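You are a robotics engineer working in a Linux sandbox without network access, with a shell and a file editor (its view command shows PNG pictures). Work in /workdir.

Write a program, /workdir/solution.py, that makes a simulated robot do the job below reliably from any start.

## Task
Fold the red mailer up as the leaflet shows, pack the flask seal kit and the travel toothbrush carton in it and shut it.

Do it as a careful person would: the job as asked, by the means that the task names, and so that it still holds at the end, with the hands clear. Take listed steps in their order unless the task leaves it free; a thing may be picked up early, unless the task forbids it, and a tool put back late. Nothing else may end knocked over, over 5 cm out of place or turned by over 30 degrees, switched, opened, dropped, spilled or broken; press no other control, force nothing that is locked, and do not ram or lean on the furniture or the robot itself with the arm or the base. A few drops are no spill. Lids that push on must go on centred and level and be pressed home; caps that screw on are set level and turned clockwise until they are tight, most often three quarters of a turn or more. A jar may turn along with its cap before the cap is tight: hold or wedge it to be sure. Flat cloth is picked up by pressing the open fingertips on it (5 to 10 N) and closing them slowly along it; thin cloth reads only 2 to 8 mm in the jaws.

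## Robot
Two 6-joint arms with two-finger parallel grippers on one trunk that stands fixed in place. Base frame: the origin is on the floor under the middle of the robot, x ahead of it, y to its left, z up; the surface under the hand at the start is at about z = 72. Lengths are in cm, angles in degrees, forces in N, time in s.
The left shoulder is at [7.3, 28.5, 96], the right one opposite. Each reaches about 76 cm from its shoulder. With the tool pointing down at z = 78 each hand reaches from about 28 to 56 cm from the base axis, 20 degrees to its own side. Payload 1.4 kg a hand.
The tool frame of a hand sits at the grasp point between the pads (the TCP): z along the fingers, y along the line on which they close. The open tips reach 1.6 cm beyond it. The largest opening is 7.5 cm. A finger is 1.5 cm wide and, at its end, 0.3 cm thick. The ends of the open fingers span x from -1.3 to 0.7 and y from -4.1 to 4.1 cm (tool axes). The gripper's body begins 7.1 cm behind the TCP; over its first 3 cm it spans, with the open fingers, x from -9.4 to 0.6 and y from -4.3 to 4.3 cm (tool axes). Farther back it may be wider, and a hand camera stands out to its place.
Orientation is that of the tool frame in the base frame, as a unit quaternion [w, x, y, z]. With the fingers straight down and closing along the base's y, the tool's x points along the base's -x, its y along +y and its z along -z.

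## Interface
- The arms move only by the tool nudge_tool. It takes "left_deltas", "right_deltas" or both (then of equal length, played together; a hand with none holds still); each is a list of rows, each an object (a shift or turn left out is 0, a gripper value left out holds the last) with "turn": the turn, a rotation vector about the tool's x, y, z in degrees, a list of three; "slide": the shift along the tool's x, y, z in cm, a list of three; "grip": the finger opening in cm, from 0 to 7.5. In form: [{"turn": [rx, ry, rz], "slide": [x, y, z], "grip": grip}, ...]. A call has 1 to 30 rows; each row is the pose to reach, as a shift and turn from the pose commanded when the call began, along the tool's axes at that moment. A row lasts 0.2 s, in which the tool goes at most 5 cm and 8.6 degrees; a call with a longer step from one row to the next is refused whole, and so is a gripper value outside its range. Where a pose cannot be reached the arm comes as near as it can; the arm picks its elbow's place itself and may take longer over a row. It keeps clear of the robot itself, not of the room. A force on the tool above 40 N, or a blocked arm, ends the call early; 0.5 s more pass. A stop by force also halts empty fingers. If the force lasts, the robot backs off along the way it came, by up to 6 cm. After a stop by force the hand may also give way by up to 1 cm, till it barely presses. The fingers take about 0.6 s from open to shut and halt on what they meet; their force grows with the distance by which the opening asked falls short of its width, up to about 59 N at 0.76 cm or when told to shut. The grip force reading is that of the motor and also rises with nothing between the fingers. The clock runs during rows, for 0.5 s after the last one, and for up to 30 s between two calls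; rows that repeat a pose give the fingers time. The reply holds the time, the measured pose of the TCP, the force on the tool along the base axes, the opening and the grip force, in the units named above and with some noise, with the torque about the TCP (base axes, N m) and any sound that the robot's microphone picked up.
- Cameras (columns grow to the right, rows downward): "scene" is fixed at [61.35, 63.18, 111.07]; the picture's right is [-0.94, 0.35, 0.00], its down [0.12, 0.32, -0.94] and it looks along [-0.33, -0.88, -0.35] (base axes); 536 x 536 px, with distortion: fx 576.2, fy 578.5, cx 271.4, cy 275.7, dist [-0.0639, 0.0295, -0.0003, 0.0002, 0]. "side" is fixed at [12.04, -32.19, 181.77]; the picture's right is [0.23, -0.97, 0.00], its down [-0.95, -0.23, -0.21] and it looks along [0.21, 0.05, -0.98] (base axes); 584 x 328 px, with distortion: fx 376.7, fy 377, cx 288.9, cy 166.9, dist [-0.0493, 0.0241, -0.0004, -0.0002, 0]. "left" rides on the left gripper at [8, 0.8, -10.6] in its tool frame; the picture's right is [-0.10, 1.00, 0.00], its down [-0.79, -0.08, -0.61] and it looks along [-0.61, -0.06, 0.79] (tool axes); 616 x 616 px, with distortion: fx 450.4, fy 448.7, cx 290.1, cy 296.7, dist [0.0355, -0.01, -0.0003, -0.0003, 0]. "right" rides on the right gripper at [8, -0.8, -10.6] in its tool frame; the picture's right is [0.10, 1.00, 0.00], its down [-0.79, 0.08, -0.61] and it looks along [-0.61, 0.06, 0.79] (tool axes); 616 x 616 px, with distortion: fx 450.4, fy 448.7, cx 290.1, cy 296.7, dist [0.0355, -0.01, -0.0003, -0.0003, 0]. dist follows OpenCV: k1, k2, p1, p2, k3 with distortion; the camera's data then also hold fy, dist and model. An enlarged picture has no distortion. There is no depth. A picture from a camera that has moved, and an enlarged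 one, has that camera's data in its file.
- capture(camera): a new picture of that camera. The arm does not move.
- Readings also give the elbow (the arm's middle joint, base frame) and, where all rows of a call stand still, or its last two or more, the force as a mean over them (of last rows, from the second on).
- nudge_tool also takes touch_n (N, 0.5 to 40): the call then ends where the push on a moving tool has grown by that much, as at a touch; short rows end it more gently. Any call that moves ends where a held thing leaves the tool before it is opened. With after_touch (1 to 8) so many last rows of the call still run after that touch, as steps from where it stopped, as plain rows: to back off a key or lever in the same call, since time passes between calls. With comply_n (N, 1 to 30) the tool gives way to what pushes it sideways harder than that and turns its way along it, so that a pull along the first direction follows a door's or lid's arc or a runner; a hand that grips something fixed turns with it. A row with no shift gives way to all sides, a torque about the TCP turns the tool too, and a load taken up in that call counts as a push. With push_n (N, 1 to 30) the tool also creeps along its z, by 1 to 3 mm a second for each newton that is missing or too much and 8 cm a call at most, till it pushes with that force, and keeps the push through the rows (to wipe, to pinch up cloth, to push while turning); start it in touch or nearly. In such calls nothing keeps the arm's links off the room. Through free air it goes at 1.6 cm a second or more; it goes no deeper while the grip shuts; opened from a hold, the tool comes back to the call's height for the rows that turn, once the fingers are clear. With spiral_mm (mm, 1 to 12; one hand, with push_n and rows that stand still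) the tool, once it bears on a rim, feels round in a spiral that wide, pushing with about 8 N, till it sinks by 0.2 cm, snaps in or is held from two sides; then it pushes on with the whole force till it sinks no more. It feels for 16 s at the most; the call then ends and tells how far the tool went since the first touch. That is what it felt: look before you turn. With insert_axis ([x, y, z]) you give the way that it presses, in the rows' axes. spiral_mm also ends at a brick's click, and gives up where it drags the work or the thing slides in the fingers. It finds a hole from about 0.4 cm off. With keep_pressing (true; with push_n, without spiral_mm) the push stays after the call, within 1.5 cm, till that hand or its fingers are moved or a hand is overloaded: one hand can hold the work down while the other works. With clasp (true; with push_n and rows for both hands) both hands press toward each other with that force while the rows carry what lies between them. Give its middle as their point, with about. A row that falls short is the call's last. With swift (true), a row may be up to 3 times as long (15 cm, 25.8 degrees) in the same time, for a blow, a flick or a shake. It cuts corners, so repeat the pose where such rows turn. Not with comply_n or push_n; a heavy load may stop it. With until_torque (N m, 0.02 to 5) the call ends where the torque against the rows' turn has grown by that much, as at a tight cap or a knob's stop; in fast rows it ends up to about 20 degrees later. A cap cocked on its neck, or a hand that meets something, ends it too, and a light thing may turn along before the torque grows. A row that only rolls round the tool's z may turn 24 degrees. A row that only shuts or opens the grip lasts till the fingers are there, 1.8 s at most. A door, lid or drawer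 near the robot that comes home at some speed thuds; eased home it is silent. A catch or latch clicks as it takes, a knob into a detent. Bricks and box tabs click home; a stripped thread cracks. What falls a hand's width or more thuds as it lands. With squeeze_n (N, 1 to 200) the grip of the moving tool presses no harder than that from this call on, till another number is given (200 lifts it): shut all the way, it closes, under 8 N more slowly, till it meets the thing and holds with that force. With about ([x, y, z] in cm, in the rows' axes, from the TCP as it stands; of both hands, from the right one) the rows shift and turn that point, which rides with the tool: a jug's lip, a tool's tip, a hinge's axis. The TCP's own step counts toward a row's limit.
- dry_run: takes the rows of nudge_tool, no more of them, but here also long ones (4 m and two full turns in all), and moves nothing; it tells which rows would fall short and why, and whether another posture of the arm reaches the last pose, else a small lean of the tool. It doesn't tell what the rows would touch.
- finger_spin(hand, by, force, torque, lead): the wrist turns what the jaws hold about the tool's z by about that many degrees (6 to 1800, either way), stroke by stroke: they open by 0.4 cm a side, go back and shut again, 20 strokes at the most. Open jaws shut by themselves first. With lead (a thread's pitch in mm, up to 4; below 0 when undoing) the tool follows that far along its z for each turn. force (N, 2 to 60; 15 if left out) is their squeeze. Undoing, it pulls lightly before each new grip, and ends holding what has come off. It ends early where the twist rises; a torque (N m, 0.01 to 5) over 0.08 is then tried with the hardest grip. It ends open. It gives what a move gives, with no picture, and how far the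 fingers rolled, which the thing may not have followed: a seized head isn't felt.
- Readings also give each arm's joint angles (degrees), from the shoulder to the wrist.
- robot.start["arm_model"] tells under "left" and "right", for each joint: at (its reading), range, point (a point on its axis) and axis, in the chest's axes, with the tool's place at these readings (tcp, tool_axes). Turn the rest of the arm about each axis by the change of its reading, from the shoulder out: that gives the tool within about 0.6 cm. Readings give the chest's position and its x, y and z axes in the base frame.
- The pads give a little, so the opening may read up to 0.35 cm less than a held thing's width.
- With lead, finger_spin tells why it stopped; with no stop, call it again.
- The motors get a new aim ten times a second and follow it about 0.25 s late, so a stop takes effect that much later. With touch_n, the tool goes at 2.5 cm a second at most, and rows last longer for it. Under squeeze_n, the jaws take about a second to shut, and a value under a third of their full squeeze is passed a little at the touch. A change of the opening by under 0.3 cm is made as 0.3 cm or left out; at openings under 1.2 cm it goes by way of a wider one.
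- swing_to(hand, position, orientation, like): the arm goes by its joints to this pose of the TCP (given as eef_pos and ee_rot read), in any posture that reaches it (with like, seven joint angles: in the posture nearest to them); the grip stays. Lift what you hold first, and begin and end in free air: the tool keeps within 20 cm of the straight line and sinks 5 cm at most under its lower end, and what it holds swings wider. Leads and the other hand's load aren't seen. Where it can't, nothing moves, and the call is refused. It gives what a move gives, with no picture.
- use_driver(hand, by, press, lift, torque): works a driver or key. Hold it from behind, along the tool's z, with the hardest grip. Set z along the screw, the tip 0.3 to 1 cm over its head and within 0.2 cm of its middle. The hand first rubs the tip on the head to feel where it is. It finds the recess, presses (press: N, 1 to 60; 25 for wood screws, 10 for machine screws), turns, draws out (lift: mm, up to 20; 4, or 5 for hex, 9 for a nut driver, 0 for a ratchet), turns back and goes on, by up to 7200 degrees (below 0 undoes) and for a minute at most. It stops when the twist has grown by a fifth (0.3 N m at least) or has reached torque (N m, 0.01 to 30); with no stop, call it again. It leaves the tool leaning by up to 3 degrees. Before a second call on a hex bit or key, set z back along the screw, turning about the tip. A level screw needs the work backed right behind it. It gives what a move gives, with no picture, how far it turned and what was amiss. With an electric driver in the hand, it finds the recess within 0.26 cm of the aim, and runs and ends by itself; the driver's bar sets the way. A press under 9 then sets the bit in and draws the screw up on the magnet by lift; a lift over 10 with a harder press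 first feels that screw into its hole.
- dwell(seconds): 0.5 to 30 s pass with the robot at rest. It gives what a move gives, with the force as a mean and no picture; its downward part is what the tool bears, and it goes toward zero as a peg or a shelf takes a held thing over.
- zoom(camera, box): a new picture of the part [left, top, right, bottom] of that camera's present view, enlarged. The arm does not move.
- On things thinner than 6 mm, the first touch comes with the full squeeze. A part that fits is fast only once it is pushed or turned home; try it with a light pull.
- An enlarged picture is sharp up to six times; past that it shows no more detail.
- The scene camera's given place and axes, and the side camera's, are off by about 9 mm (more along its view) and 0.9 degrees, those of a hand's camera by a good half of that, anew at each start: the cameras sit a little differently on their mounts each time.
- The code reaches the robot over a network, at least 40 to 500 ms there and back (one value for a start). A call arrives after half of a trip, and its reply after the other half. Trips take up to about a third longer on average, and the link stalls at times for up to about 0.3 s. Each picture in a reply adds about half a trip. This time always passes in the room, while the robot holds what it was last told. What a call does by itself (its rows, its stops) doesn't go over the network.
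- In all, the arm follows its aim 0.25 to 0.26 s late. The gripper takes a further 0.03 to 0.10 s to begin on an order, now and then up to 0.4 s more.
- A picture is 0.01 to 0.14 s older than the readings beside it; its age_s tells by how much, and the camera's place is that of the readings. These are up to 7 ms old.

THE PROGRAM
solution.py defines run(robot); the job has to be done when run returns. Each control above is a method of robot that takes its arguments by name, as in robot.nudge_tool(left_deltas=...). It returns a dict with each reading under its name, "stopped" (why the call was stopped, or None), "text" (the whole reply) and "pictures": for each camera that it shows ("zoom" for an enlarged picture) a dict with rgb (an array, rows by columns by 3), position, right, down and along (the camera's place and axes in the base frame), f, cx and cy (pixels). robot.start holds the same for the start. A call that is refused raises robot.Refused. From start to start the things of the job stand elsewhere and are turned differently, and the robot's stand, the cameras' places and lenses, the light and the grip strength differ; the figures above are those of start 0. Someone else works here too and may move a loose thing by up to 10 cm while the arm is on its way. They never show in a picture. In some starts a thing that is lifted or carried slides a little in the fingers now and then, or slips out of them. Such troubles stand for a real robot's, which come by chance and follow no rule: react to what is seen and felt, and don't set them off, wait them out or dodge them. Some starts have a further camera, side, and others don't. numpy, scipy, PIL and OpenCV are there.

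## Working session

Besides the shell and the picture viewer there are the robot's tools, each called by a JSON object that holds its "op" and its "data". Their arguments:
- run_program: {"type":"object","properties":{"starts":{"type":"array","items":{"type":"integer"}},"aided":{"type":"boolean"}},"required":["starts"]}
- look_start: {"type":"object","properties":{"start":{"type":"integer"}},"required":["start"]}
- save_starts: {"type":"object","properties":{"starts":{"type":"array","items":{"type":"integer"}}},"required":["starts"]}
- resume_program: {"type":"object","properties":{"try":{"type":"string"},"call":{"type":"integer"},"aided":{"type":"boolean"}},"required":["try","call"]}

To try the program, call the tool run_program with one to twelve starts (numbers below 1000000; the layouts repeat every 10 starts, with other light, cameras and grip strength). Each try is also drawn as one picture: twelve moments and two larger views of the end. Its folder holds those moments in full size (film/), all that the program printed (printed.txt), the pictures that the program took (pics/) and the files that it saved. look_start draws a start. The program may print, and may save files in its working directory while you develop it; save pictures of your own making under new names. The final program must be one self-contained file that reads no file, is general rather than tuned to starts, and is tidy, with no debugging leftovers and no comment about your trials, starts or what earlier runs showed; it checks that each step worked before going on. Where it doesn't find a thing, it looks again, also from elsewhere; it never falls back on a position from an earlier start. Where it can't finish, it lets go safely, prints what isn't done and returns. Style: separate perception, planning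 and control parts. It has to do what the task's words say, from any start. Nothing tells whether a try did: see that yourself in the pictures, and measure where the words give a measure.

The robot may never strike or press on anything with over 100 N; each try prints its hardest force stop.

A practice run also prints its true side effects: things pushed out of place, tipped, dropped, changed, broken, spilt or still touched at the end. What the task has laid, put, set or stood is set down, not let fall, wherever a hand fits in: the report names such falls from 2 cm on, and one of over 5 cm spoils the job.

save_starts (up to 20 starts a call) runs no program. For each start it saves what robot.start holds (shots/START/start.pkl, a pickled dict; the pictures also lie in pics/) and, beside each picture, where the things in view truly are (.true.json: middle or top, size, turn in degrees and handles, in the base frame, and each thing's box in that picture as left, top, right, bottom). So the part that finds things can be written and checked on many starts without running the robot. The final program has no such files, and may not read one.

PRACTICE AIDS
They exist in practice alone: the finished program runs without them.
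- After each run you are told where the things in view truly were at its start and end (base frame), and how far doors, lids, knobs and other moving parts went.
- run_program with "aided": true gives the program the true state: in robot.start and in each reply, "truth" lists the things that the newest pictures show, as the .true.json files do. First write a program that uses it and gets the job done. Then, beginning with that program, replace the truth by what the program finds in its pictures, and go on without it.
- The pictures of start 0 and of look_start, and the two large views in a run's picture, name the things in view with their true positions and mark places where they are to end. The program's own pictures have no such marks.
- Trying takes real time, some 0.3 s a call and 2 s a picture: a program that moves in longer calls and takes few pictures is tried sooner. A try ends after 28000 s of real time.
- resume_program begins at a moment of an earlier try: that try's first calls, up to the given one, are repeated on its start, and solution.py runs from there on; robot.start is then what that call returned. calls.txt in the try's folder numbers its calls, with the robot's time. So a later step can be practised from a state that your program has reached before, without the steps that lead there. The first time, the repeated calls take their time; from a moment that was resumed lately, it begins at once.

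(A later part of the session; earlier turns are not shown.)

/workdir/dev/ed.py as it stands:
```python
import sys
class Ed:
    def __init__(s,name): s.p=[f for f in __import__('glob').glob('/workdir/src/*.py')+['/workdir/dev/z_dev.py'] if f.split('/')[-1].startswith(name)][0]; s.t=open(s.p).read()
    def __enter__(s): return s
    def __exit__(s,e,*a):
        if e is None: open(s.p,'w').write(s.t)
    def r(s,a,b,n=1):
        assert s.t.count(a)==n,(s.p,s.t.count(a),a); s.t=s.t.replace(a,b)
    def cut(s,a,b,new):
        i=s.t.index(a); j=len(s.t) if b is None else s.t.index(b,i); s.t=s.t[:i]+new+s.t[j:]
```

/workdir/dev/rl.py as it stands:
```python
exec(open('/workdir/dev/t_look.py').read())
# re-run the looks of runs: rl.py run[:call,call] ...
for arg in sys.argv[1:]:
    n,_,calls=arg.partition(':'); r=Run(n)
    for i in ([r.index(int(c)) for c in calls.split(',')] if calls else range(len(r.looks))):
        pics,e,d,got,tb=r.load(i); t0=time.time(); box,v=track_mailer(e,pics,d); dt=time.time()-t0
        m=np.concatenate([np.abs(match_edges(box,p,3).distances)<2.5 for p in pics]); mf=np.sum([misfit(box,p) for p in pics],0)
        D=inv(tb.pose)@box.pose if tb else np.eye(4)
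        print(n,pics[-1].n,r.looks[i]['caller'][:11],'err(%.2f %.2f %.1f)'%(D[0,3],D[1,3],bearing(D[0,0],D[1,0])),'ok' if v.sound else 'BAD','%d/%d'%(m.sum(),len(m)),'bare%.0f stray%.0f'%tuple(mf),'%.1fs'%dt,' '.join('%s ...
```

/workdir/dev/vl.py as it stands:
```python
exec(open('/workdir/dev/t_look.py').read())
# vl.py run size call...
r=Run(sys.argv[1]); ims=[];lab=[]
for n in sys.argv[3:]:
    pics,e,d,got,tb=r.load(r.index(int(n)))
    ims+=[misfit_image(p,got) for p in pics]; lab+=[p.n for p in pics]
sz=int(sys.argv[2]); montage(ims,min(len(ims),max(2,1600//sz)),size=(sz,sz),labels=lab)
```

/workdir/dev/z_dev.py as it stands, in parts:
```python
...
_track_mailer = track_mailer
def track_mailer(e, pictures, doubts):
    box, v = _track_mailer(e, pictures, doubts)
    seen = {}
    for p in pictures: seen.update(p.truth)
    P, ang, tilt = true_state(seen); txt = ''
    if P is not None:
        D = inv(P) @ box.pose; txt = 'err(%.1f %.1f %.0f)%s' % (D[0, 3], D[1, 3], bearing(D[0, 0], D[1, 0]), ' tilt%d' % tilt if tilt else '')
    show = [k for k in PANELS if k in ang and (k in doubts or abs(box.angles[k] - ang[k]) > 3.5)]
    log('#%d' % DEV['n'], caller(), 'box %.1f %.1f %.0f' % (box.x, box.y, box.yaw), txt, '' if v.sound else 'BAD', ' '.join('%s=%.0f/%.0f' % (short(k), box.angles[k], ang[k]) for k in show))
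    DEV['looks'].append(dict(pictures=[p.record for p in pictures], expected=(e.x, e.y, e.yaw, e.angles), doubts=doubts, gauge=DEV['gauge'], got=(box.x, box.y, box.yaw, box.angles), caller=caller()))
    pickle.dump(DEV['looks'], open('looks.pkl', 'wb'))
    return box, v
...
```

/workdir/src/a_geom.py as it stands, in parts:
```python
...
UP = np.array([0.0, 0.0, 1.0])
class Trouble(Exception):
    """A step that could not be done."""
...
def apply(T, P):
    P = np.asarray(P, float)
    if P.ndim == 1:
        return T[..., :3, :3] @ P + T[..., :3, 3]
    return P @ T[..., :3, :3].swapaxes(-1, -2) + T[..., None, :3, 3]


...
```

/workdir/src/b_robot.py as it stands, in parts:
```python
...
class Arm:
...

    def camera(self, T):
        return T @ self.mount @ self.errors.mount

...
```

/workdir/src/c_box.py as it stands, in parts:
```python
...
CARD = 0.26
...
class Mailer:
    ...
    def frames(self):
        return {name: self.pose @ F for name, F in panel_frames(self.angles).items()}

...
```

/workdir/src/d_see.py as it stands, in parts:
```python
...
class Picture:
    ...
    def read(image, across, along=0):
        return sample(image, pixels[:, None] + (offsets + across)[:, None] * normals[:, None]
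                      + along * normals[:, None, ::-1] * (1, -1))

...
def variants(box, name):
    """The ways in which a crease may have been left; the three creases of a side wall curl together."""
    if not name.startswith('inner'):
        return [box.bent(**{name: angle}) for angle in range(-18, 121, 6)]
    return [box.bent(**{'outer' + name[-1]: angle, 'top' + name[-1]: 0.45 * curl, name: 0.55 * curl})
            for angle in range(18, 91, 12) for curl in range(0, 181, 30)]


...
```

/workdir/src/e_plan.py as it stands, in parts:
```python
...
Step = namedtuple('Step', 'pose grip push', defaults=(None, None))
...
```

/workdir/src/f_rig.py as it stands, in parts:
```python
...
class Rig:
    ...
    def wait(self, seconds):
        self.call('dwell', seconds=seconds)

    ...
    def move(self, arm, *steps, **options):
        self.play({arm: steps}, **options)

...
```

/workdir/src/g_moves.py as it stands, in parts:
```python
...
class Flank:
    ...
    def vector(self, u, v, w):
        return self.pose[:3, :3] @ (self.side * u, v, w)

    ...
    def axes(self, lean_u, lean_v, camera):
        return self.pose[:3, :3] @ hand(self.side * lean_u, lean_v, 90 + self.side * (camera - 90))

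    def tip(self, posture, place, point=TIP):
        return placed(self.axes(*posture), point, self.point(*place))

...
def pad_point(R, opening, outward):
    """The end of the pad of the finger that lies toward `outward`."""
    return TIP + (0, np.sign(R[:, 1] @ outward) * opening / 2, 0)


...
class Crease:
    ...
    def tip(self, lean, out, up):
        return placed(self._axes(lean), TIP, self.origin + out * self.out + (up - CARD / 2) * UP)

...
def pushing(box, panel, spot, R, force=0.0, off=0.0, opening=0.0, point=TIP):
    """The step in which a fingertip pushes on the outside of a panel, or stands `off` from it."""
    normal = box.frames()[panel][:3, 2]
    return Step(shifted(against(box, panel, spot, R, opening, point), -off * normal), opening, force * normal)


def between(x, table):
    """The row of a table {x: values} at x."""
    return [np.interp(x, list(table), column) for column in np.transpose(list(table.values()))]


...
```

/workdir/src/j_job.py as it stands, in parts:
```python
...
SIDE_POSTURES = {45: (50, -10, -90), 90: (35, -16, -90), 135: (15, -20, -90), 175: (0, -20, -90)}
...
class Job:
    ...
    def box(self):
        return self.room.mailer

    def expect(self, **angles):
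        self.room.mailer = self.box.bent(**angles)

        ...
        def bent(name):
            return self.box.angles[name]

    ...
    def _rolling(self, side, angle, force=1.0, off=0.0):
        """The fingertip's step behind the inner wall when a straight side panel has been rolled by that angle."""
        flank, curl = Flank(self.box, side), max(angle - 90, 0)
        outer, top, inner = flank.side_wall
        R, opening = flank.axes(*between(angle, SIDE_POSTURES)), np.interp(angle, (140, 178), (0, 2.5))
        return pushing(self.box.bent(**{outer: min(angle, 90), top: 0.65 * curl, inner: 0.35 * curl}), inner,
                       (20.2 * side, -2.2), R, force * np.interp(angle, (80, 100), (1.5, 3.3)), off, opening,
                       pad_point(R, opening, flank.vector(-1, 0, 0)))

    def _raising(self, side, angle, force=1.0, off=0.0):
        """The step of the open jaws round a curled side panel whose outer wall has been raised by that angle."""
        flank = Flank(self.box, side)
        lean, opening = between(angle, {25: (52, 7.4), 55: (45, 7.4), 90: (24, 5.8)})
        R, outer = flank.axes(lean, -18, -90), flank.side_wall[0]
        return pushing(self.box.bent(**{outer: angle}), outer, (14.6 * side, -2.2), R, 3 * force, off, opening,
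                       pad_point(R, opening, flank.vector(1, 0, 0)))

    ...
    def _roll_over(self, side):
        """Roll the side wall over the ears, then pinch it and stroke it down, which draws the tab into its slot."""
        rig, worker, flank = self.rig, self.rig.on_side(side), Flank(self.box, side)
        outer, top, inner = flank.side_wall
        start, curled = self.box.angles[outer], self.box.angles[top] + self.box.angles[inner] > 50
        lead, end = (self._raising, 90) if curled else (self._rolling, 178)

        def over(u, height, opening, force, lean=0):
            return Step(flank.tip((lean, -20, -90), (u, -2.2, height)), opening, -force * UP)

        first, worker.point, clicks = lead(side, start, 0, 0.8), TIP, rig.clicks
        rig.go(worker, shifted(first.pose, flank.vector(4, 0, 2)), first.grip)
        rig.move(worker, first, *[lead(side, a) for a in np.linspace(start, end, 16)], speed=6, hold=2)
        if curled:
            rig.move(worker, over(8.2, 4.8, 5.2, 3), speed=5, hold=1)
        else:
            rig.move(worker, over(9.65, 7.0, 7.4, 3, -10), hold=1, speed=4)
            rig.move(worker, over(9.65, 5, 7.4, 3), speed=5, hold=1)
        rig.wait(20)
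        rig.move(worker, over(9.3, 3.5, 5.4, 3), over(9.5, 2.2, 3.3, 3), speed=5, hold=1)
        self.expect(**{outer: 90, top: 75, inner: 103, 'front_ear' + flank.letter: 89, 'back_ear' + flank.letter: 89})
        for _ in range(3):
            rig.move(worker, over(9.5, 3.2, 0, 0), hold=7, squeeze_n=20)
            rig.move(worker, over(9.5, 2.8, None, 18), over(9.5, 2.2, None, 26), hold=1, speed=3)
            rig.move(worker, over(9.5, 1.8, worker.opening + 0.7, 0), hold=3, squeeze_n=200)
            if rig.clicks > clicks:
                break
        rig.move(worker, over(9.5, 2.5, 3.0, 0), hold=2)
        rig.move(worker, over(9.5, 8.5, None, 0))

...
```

```bash
cd /workdir; cat > /tmp/e.py <<'E'
exec(open('dev/ed.py').read())
with Ed('j') as e:
    e.cut("        R, opening = flank.axes(*between(angle, SIDE_POSTURES))","    def _raising",'''        box = self.box.bent(**{outer: min(angle, 90), top: 0.6 * curl, inner: 0.4 * curl})
        R, opening = flank.axes(*between(angle, SIDE_POSTURES)), np.interp(angle, (125, 170), (0, 7.4))
        step = pushing(box, inner, (20.2 * side, -2.2), R, np.interp(angle, (80, 100), (1.5, 3.3)), off, opening,
                       pad_point(R, opening, flank.vector(-1, 0, 0)))
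        drag = np.interp(angle, (90, 130), (0, 1.5)) * side * box.frames()[inner][:3, 0]
        return step._replace(push=force * (step.push + drag))

''')
    e.r("(self._rolling, 178)","(self._rolling, 175)")
    e.cut("        def over(u, height, opening, force, lean=0):","        first, worker.point",'''        def over(u, height, opening, force):
            return Step(flank.tip((0, -20, -90), (u, -2.2, height)), opening, -force * UP)

''')
    e.cut("        rig.move(worker, first, *[lead","        self.expect(**{outer: 90, top: 75",'''        rig.move(worker, first, *[lead(side, a) for a in np.linspace(start, end, 26)], speed=6, hold=2)
        rig.move(worker, over(8.2, 4.8, 5.2, 3) if curled else over(9.65, 5, 7.4, 3), speed=5, hold=1)
        rig.wait(15)
        rig.move(worker, over(9.0, 3.5, 4.6, 3) if curled else over(9.65, 3.5, 6, 3), over(9.65, 2, 3.6, 3),
                 speed=5, hold=1)
        if worker.miss() > 1.3:
            raise Trouble('the inner wall has slipped from under the finger')
''')
    e.r("""hold=7, squeeze_n=20)
""","""hold=7, squeeze_n=20)
            if not 2.5 * CARD < worker.opening < 5 * CARD:
                raise Trouble('the fingers have not closed round the side wall')
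""")
with Ed('b') as e:
    e.r("    def camera(self, T):",'''    def miss(self):
        """How far the working point is from where it should be."""
        return np.linalg.norm(apply(self.aim, self.point) - apply(self.pose, self.point))

    def camera(self, T):''')
E
python3 /tmp/e.py; cat > dev/lv <<'E'
#!/bin/bash
/workdir/dev/lg $@ | sed 's/^ *//; s/aim \[[^]]*\] //' | awk '/^true/{printf "   %s",$0; next}{printf "\n%s",$0}' | cut -c1-190
E
chmod +x dev/lv; dev/mk "RESUME=('069_start4',284,4); LAST=9; VERBOSE=('_roll_over',); SPY='side'; ACTIONS=4
VERBOSE=('_roll_side',)"
```

```text
(no output)
```

{"op": "resume_program", "data": {"try": "069_start4", "call": 284, "aided": true}}

```text
start 4: the program ran to its end; ended at 1179 s after 164 calls; force stops 2, the hardest at 89 N; side effects: none; picture: runs/072_start4/film.png
truly, at the start (base frame, cm): red mailer middle [45.6, 6.1, 72.1], turned -102.0 degrees; flask seal kit middle [56.2, 40.2, 72.9], turned -168.0 degrees; red mailer inside top [46.0, 6.0, 72.3], turned -102.0 degrees; travel toothbrush carton middle [52.6, -21.5, 72.9], turned -156.0 degrees; red mailer right inner wall middle [41.3, -13.3, 72.1], turned to -0.0 degrees (shut 90.0, open 0.0); red mailer right wall top middle [42.0, -10.0, 72.1], turned to -0.0 degrees (shut 90.0, open 0.0); red mailer left inner wall middle [49.9, 25.5, 72.1], turned to -0.0 degrees (shut 90.0, open 0.0)
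truly, at the end (base frame, cm): red mailer middle [38.8, -0.3, 72.1], turned -89.0 degrees; flask seal kit middle [41.3, 42.1, 72.9], turned -179.0 degrees; red mailer inside top [39.2, -0.3, 72.3], turned -89.0 degrees; travel toothbrush carton middle [41.8, -41.4, 72.9], turned 180.0 degrees; red mailer left lid wing middle [43.9, 10.8, 83.4], turned to 0.1 degrees (shut 90.0, open 0.0); red mailer tuck flap middle [44.3, -0.2, 91.2], turned to 0.4 degrees (shut 90.0, open 0.0); red mailer right lid wing middle [44.3, -11.2, 83.4], turned to 0.0 degrees (shut 90.0, open 0.0); red mailer left wall top middle [38.7, 9.2, 78.5], turned to 87.4 degrees (shut 90.0, open 0.0); red mailer lid middle [44.1, -0.2, 83.4], turned to -1.0 degrees (shut 90.0, open 0.0); red mailer left front ear middle [35.7, 9.2, 75.2], turned to 89.4 degrees (shut 90.0, open 0.0); red mailer left inner wall middle [38.7, 8.8, 75.4], turned to 92.0 degrees (shut 90.0, open 0.0); red mailer left outer wall middle [38.6, 9.6, 75.3], turned to 89.6 degrees (shut 90.0, open 0.0); red mailer right front ear middle [36.0, -10.1, 75.2], turned to 82.7 degrees (shut 90.0, open 0.0); red mailer left back ear middle [41.6, 9.3, 75.2], turned to 89.4 degrees (shut 90.0, open 0.0); red mailer right back ear middle [41.9, -10.1, 75.2], turned to 81.5 degrees (shut 90.0, open 0.0); red mailer front wall middle [33.6, -0.4, 75.3], turned to 88.2 degrees (shut 90.0, open 0.0)
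truly, parts that move: red mailer right inner wall turns from 90 (shut) to 0 (open) degrees: -0 at the start, -0 to -0 on the way, -0 at the end; red mailer right wall top turns from 90 (shut) to 0 (open) degrees: -0 at the start, -0 to -0 on the way, -0 at the end; red mailer left inner wall turns from 90 (shut) to 0 (open) degrees: -0 at the start, -0 to 104.7 on the way, 92 at the end; red mailer left lid wing turns from 90 (shut) to 0 (open) degrees: 0 at the start, 0 to 5.6 on the way, 0.1 at the end; red mailer left back ear turns from 90 (shut) to 0 (open) degrees: 82.9 at the start, 82.8 to 90.1 on the way, 89.4 at the end; red mailer left front ear turns from 90 (shut) to 0 (open) degrees: 88.7 at the start, 88.6 to 90.1 on the way, 89.4 at the end; red mailer left wall top turns from 90 (shut) to 0 (open) degrees: -0 at the start, -0 to 96.2 on the way, 87.4 at the end; red mailer left outer wall turns from 90 (shut) to 0 (open) degrees: 0.1 at the start, 0.1 to 90.4 on the way, 89.6 at the end
```

```bash
cd /workdir; dev/lv 72
```

```text
--- 072_start4
== _roll_side [-1] 0 call 284 t 0
289 r at [4.6, -6.5, 3.6] F [1, -1, 1] o 3.8
290 r at [4.6, -6.3, 3.6] F [0, 0, 0] o 0.26   true (-0.1 0.0 -0)  back=66 beL=83 beR=82 front=71 feL=89 feR=86
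292 r at [4.8, -5.6, 3.5] F [2, -4, 12] o 0.26   true (-0.1 0.0 -0)  front=87
295 l at [-24.6, -2.3, 0.7] F [1, -1, 2] o 0.0
296 r at [5.0, -5.9, 5.1] F [-2, 2, -2] o 0.26   true (0.2 -0.3 -0) tilt6 front=77 oR=2
298 l at [-21.3, -1.7, 0.4] F [-4, 2, -1] o 0.0   true (0.8 -0.1 -1) tilt6 oL=2
300 r at [5.5, -5.8, 3.6] F [4, -3, 15] o 0.26   true (0.9 -0.2 -1)  front=88 iL=3 oL=5 tL=3
302 l at [-16.3, -2.3, 8.3] F [-2, 4, -2] o 0.0   true (0.9 -0.2 -1)  iL=7 oL=43 tL=8
305 l at [-20.6, -2.2, 0.4] F [0, -1, 4] o 0.0   true (0.9 -0.2 -1)  iL=1 oL=21 tL=1
307 l at [-25.6, -2.2, 1.0] F [3, -2, 0] o 0.0   true (0.9 -0.2 -1)  
#310 _roll_side box 41.0 -1.2 -90 err(0.3 -0.1 0)  
312 l at [-11.4, 5.9, 11.7] F [-2, 6, -3] o 0.0   true (-0.3 0.1 -0) tilt2 back=91 front=90 wL=5
314 l at [-16.5, 9.5, 12.1] F [-3, 6, -2] o 0.0   true (-0.3 0.1 -0)  back=87 front=88 wL=1
318 l at [-8.4, -2.1, 7.3] F [-2, -2, 2] o 7.23   true (-0.3 0.1 -0)  back=85 beL=89 iL=12 oL=86 tL=80
320 l at [-9.0, -2.0, 5.0] F [0, 1, 3] o 7.23   true (-0.3 0.1 -0)  iL=40
323 l at [-9.1, -2.4, 1.5] F [0, -1, 3] o 3.64   true (-0.3 0.1 -0)  iL=62 oL=89 tL=96
325 l at [-9.5, -2.3, 3.0] F [0, 0, -2] o 1.66   true (-0.3 0.1 -0)  iL=94 tL=75
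TROUBLE the fingers have not closed round the side wall logged:2182 _roll_side:1966 _roll_over:1927
#334  box 40.6 -1.1 -91 err(0.0 -0.1 0)  front=85/85 back=84/85 beL=88/83 oL=52/50 tL=38/51 iL=54/46
== _roll_side [-1] 1 call 334 t 901.4
337 r at [4.7, -5.5, 3.9] F [1, 0, 1] o 3.78
338 r at [4.7, -5.4, 3.8] F [1, -1, 1] o 0.26   true (-0.0 0.2 -0)  beL=83 front=85 iL=46
340 r at [4.9, -5.4, 3.6] F [0, -1, 14] o 0.26   true (-0.0 0.1 -0)  front=87
343 l at [-11.5, 5.7, 11.8] F [-1, 4, -2] o 0.0   true (-0.0 0.1 -0) tilt4 back=91 beL=87 front=91 lid=2 oL=49 tL=51 wL=3
345 l at [-16.5, 9.2, 12.2] F [4, -8, 2] o 0.0   true (-0.0 0.1 -0)  back=87 beL=83 front=87 wL=1
349 l at [-7.3, -2.3, 6.2] F [-4, -2, 1] o 5.69   true (-0.0 0.1 -0)  back=85 beL=90 oL=90
351 l at [-8.1, -2.4, 4.5] F [-1, -1, 1] o 5.2   true (-0.0 0.1 -0)  iL=69 oL=84 tL=61
354 l at [-9.5, -2.5, 1.7] F [3, 4, 0] o 3.61   true (-0.0 0.1 -0)  iL=79 oL=89 tL=85
356 l at [-9.2, -2.3, 3.3] F [1, 2, 0] o 1.42   true (-0.0 0.1 -0)  iL=99 oL=90 tL=73
TROUBLE the fingers have not closed round the side wall logged:2182 _roll_side:1966 _roll_over:1927
#365  box 40.2 -1.3 -92 err(-0.0 -0.1 0)  front=83/82 back=83/84 beL=89/83 oL=52/51 tL=38/51 iL=54/50
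== _roll_side [-1] 2 call 365 t 981.8
368 r at [4.6, -5.7, 3.9] F [1, 0, 2] o 3.8
369 r at [4.6, -5.6, 3.9] F [1, -1, 1] o 0.27   true (-0.1 0.1 -0)  beL=83 front=83 feR=83 iL=50
371 r at [4.7, -5.5, 3.7] F [1, -1, 13] o 0.27   true (-0.1 0.1 -0)  front=87
374 l at [-11.5, 5.5, 11.9] F [-1, 4, -1] o 0.0   true (-0.1 -0.0 -0) tilt4 back=91 beL=87 front=91 oL=50 tL=51 wL=3
376 l at [-16.7, 9.1, 12.2] F [3, -7, 3] o 0.0   true (-0.1 0.1 -0)  back=87 beL=83 front=87 wL=1
380 l at [-7.2, -2.3, 6.3] F [-4, -2, 2] o 5.71   true (-0.1 0.1 -0)  back=85 beL=90 oL=90
382 l at [-8.2, -2.3, 4.6] F [0, -1, 2] o 5.21   true (0.0 0.1 -1)  iL=72 oL=84 tL=57
385 l at [-9.5, -2.5, 1.7] F [1, 0, 2] o 3.63   true (0.0 0.1 -1)  iL=83 oL=89 tL=82
387 l at [-9.4, -2.2, 3.3] F [0, 1, 0] o 1.23   true (-0.1 0.1 -0)  iL=105 tL=70
>> 389 _roll_over heard: click
389 l at [-10.1, -2.8, 2.3] F [-2, -2, 29] o 0.91   true (0.0 0.1 -1)  back=88 iL=90 tL=90
stopped stopped in row 2 (left hand): the force on the tool passed its limit at 56 N (the readings are from after the stop); the commanded pose is now the measured one
TROUBLE the move ended early: stopped in row 2 (left hand): the force on the tool passed its limit at 56 N (the readings are from after the stop); the commanded pose is now the measured one 
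#401  box 39.9 -1.0 -91 err(0.0 -0.1 0) BAD front=87/88 back=88/88 oL=89/90 tL=53/89 iL=61/91
#405  box 40.0 -1.0 -91 err(0.0 -0.0 0)  front=87/88 oL=89/90 tL=55/89 iL=67/91
== _roll_side [-1] 3 call 405 t 1082.6
408 r at [4.6, -5.3, 3.8] F [1, -1, 0] o 3.8
409 r at [4.5, -5.1, 3.8] F [0, 1, 1] o 0.26   true (-0.0 0.2 -0) tilt1 
411 r at [4.6, -5.4, 3.6] F [-1, 1, 10] o 0.26   true (-0.0 0.2 -0) tilt2 
414 l at [-11.6, 5.8, 11.7] F [-2, 4, -2] o 0.0   true (-0.0 0.2 -0) tilt3 back=90 front=90 wL=6
416 l at [-16.6, 9.2, 12.2] F [1, -3, 0] o 0.0   true (-0.0 0.2 -0) tilt3 wL=1
421 l at [-7.3, -2.2, 6.2] F [-4, -1, 1] o 5.9   true (0.1 0.2 -1) tilt3 
423 l at [-8.5, -2.8, 4.0] F [-4, -3, 1] o 5.2   true (0.2 0.3 -2) tilt2 
426 l at [-9.8, -2.2, 1.7] F [0, 1, 3] o 3.6   true (0.2 0.3 -1) tilt2 
428 l at [-9.3, -2.2, 3.5] F [-2, -1, -1] o 0.9   true (0.2 0.2 -1) tilt2 
430 l at [-9.9, -2.5, 2.8] F [-2, -3, 32] o 0.88   true (0.2 0.2 -1)  front=87
432 l at [-9.7, -2.8, 1.0] F [1, 2, -3] o 1.59   true (-0.2 -0.3 2)  
434 l at [-9.5, -2.5, 2.8] F [0, 0, -1] o 0.88   true (-0.1 -0.2 1) tilt2 front=89
436 l at [-10.1, -2.9, 2.1] F [-1, -3, 28] o 0.88   true (-0.1 -0.3 1)  
stopped stopped in row 2 (left hand): the force on the tool passed its limit at 89 N (the readings are from after the stop); the commanded pose is now the measured one
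TROUBLE the move ended early: stopped in row 2 (left hand): the force on the tool passed its limit at 89 N (the readings are from after the stop); the commanded pose is now the measured one 
#448  box 39.4 -0.8 -89 err(0.0 0.0 0)  front=88/88 back=90/90 oL=90/90 tL=53/87 iL=61/92
FAILED rolling the side walls over the move ended early: stopped in row 2 (left hand): the force on the tool passed its limit at 89 N (the readings are from after the stop); the commanded po
```

```bash
cd /workdir; cat > /tmp/e.py <<'E'
exec(open('dev/ed.py').read())
with Ed('d') as e:
    e.cut("    return [box.bent(**{'outer' + name[-1]: angle","def track_mailer",'''    states = [(90, 180)] + list(itertools.product(range(6, 67, 12), range(0, 121, 30)))
    return [box.bent(**{'outer' + name[-1]: angle, 'top' + name[-1]: curl / 2, name: curl / 2}) for angle, curl in states]


''')
E
python3 /tmp/e.py; python3 dev/rl.py 72.4:334,365,401,405,448 71.4:344,348,384,471,478 70.4:334,340,375,382,414,418; python3 dev/vl.py 72.4 400 401 405
```

```text
72.4 334  err(0.02 -0.05 0.4) ok 389/537 bare0 stray0 3.2s front=85/85 back=84/85 beL=89/83 oL=51/50 tL=42/51 iL=50/46
72.4 365  err(-0.01 -0.09 0.1) ok 415/510 bare0 stray0 3.1s front=83/82 back=83/84 beL=89/83 oL=52/51 tL=42/51 iL=50/50
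72.4 401  err(0.00 -0.08 0.3) BAD 310/555 bare0 stray0 3.6s front=87/88 back=88/88 oL=89/90 tL=75/89 iL=103/91
72.4 405  err(-0.00 -0.04 0.1) ok 587/605 bare0 stray10 3.1s front=87/88 oL=90/90 tL=75/89 iL=103/91
72.4 448  err(0.04 0.04 0.5) BAD 334/540 bare0 stray0 3.3s front=88/88 back=90/90 oL=89/90 iL=90/92
71.4 344  err(0.06 -0.02 0.1) BAD 379/679 bare0 stray0 3.4s front=87/88 back=83/84 oL=53/51 tL=16/39 iL=22/0
71.4 348  err(0.02 0.03 0.1) ok 654/739 bare0 stray0 3.0s front=88/88 oL=52/51 tL=17/39 iL=21/0
71.4 384  err(0.05 -0.03 0.5) ok 438/654 bare0 stray0 3.4s front=87/86 back=83/84 oL=53/51 tL=16/40 iL=23/0
71.4 471 _roll_side err(-0.11 -0.19 0.8) ok 175/207 bare0 stray0 1.4s 
71.4 478  err(-0.03 -0.00 0.1) ok 420/483 bare0 stray0 2.9s front=83/82 back=79/79 oL=13/13 tL=45/91 iL=38/-10
70.4 334 _roll_side err(-0.05 -0.06 0.6) ok 137/210 bare0 stray0 1.6s 
70.4 340  err(0.03 0.00 0.3) ok 406/518 bare0 stray0 2.8s front=85/85 back=84/84 beL=88/83 oL=53/52 tL=42/51 iL=49/65
70.4 375 _roll_side err(-0.10 -0.03 0.4) ok 155/233 bare0 stray0 1.6s 
70.4 382  err(0.04 -0.05 0.4) ok 380/482 bare0 stray3 2.9s front=84/83 back=82/82 oL=9/20 tL=60/89 iL=59/19
70.4 414  err(0.05 -0.02 0.3) BAD 357/600 bare0 stray3 3.8s front=86/86 back=84/85 oL=7/26 tL=59/90 iL=53/16
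70.4 418  err(0.04 0.02 0.3) ok 637/711 bare0 stray12 3.0s front=85/86 oL=26/26 tL=61/90 iL=47/16
```

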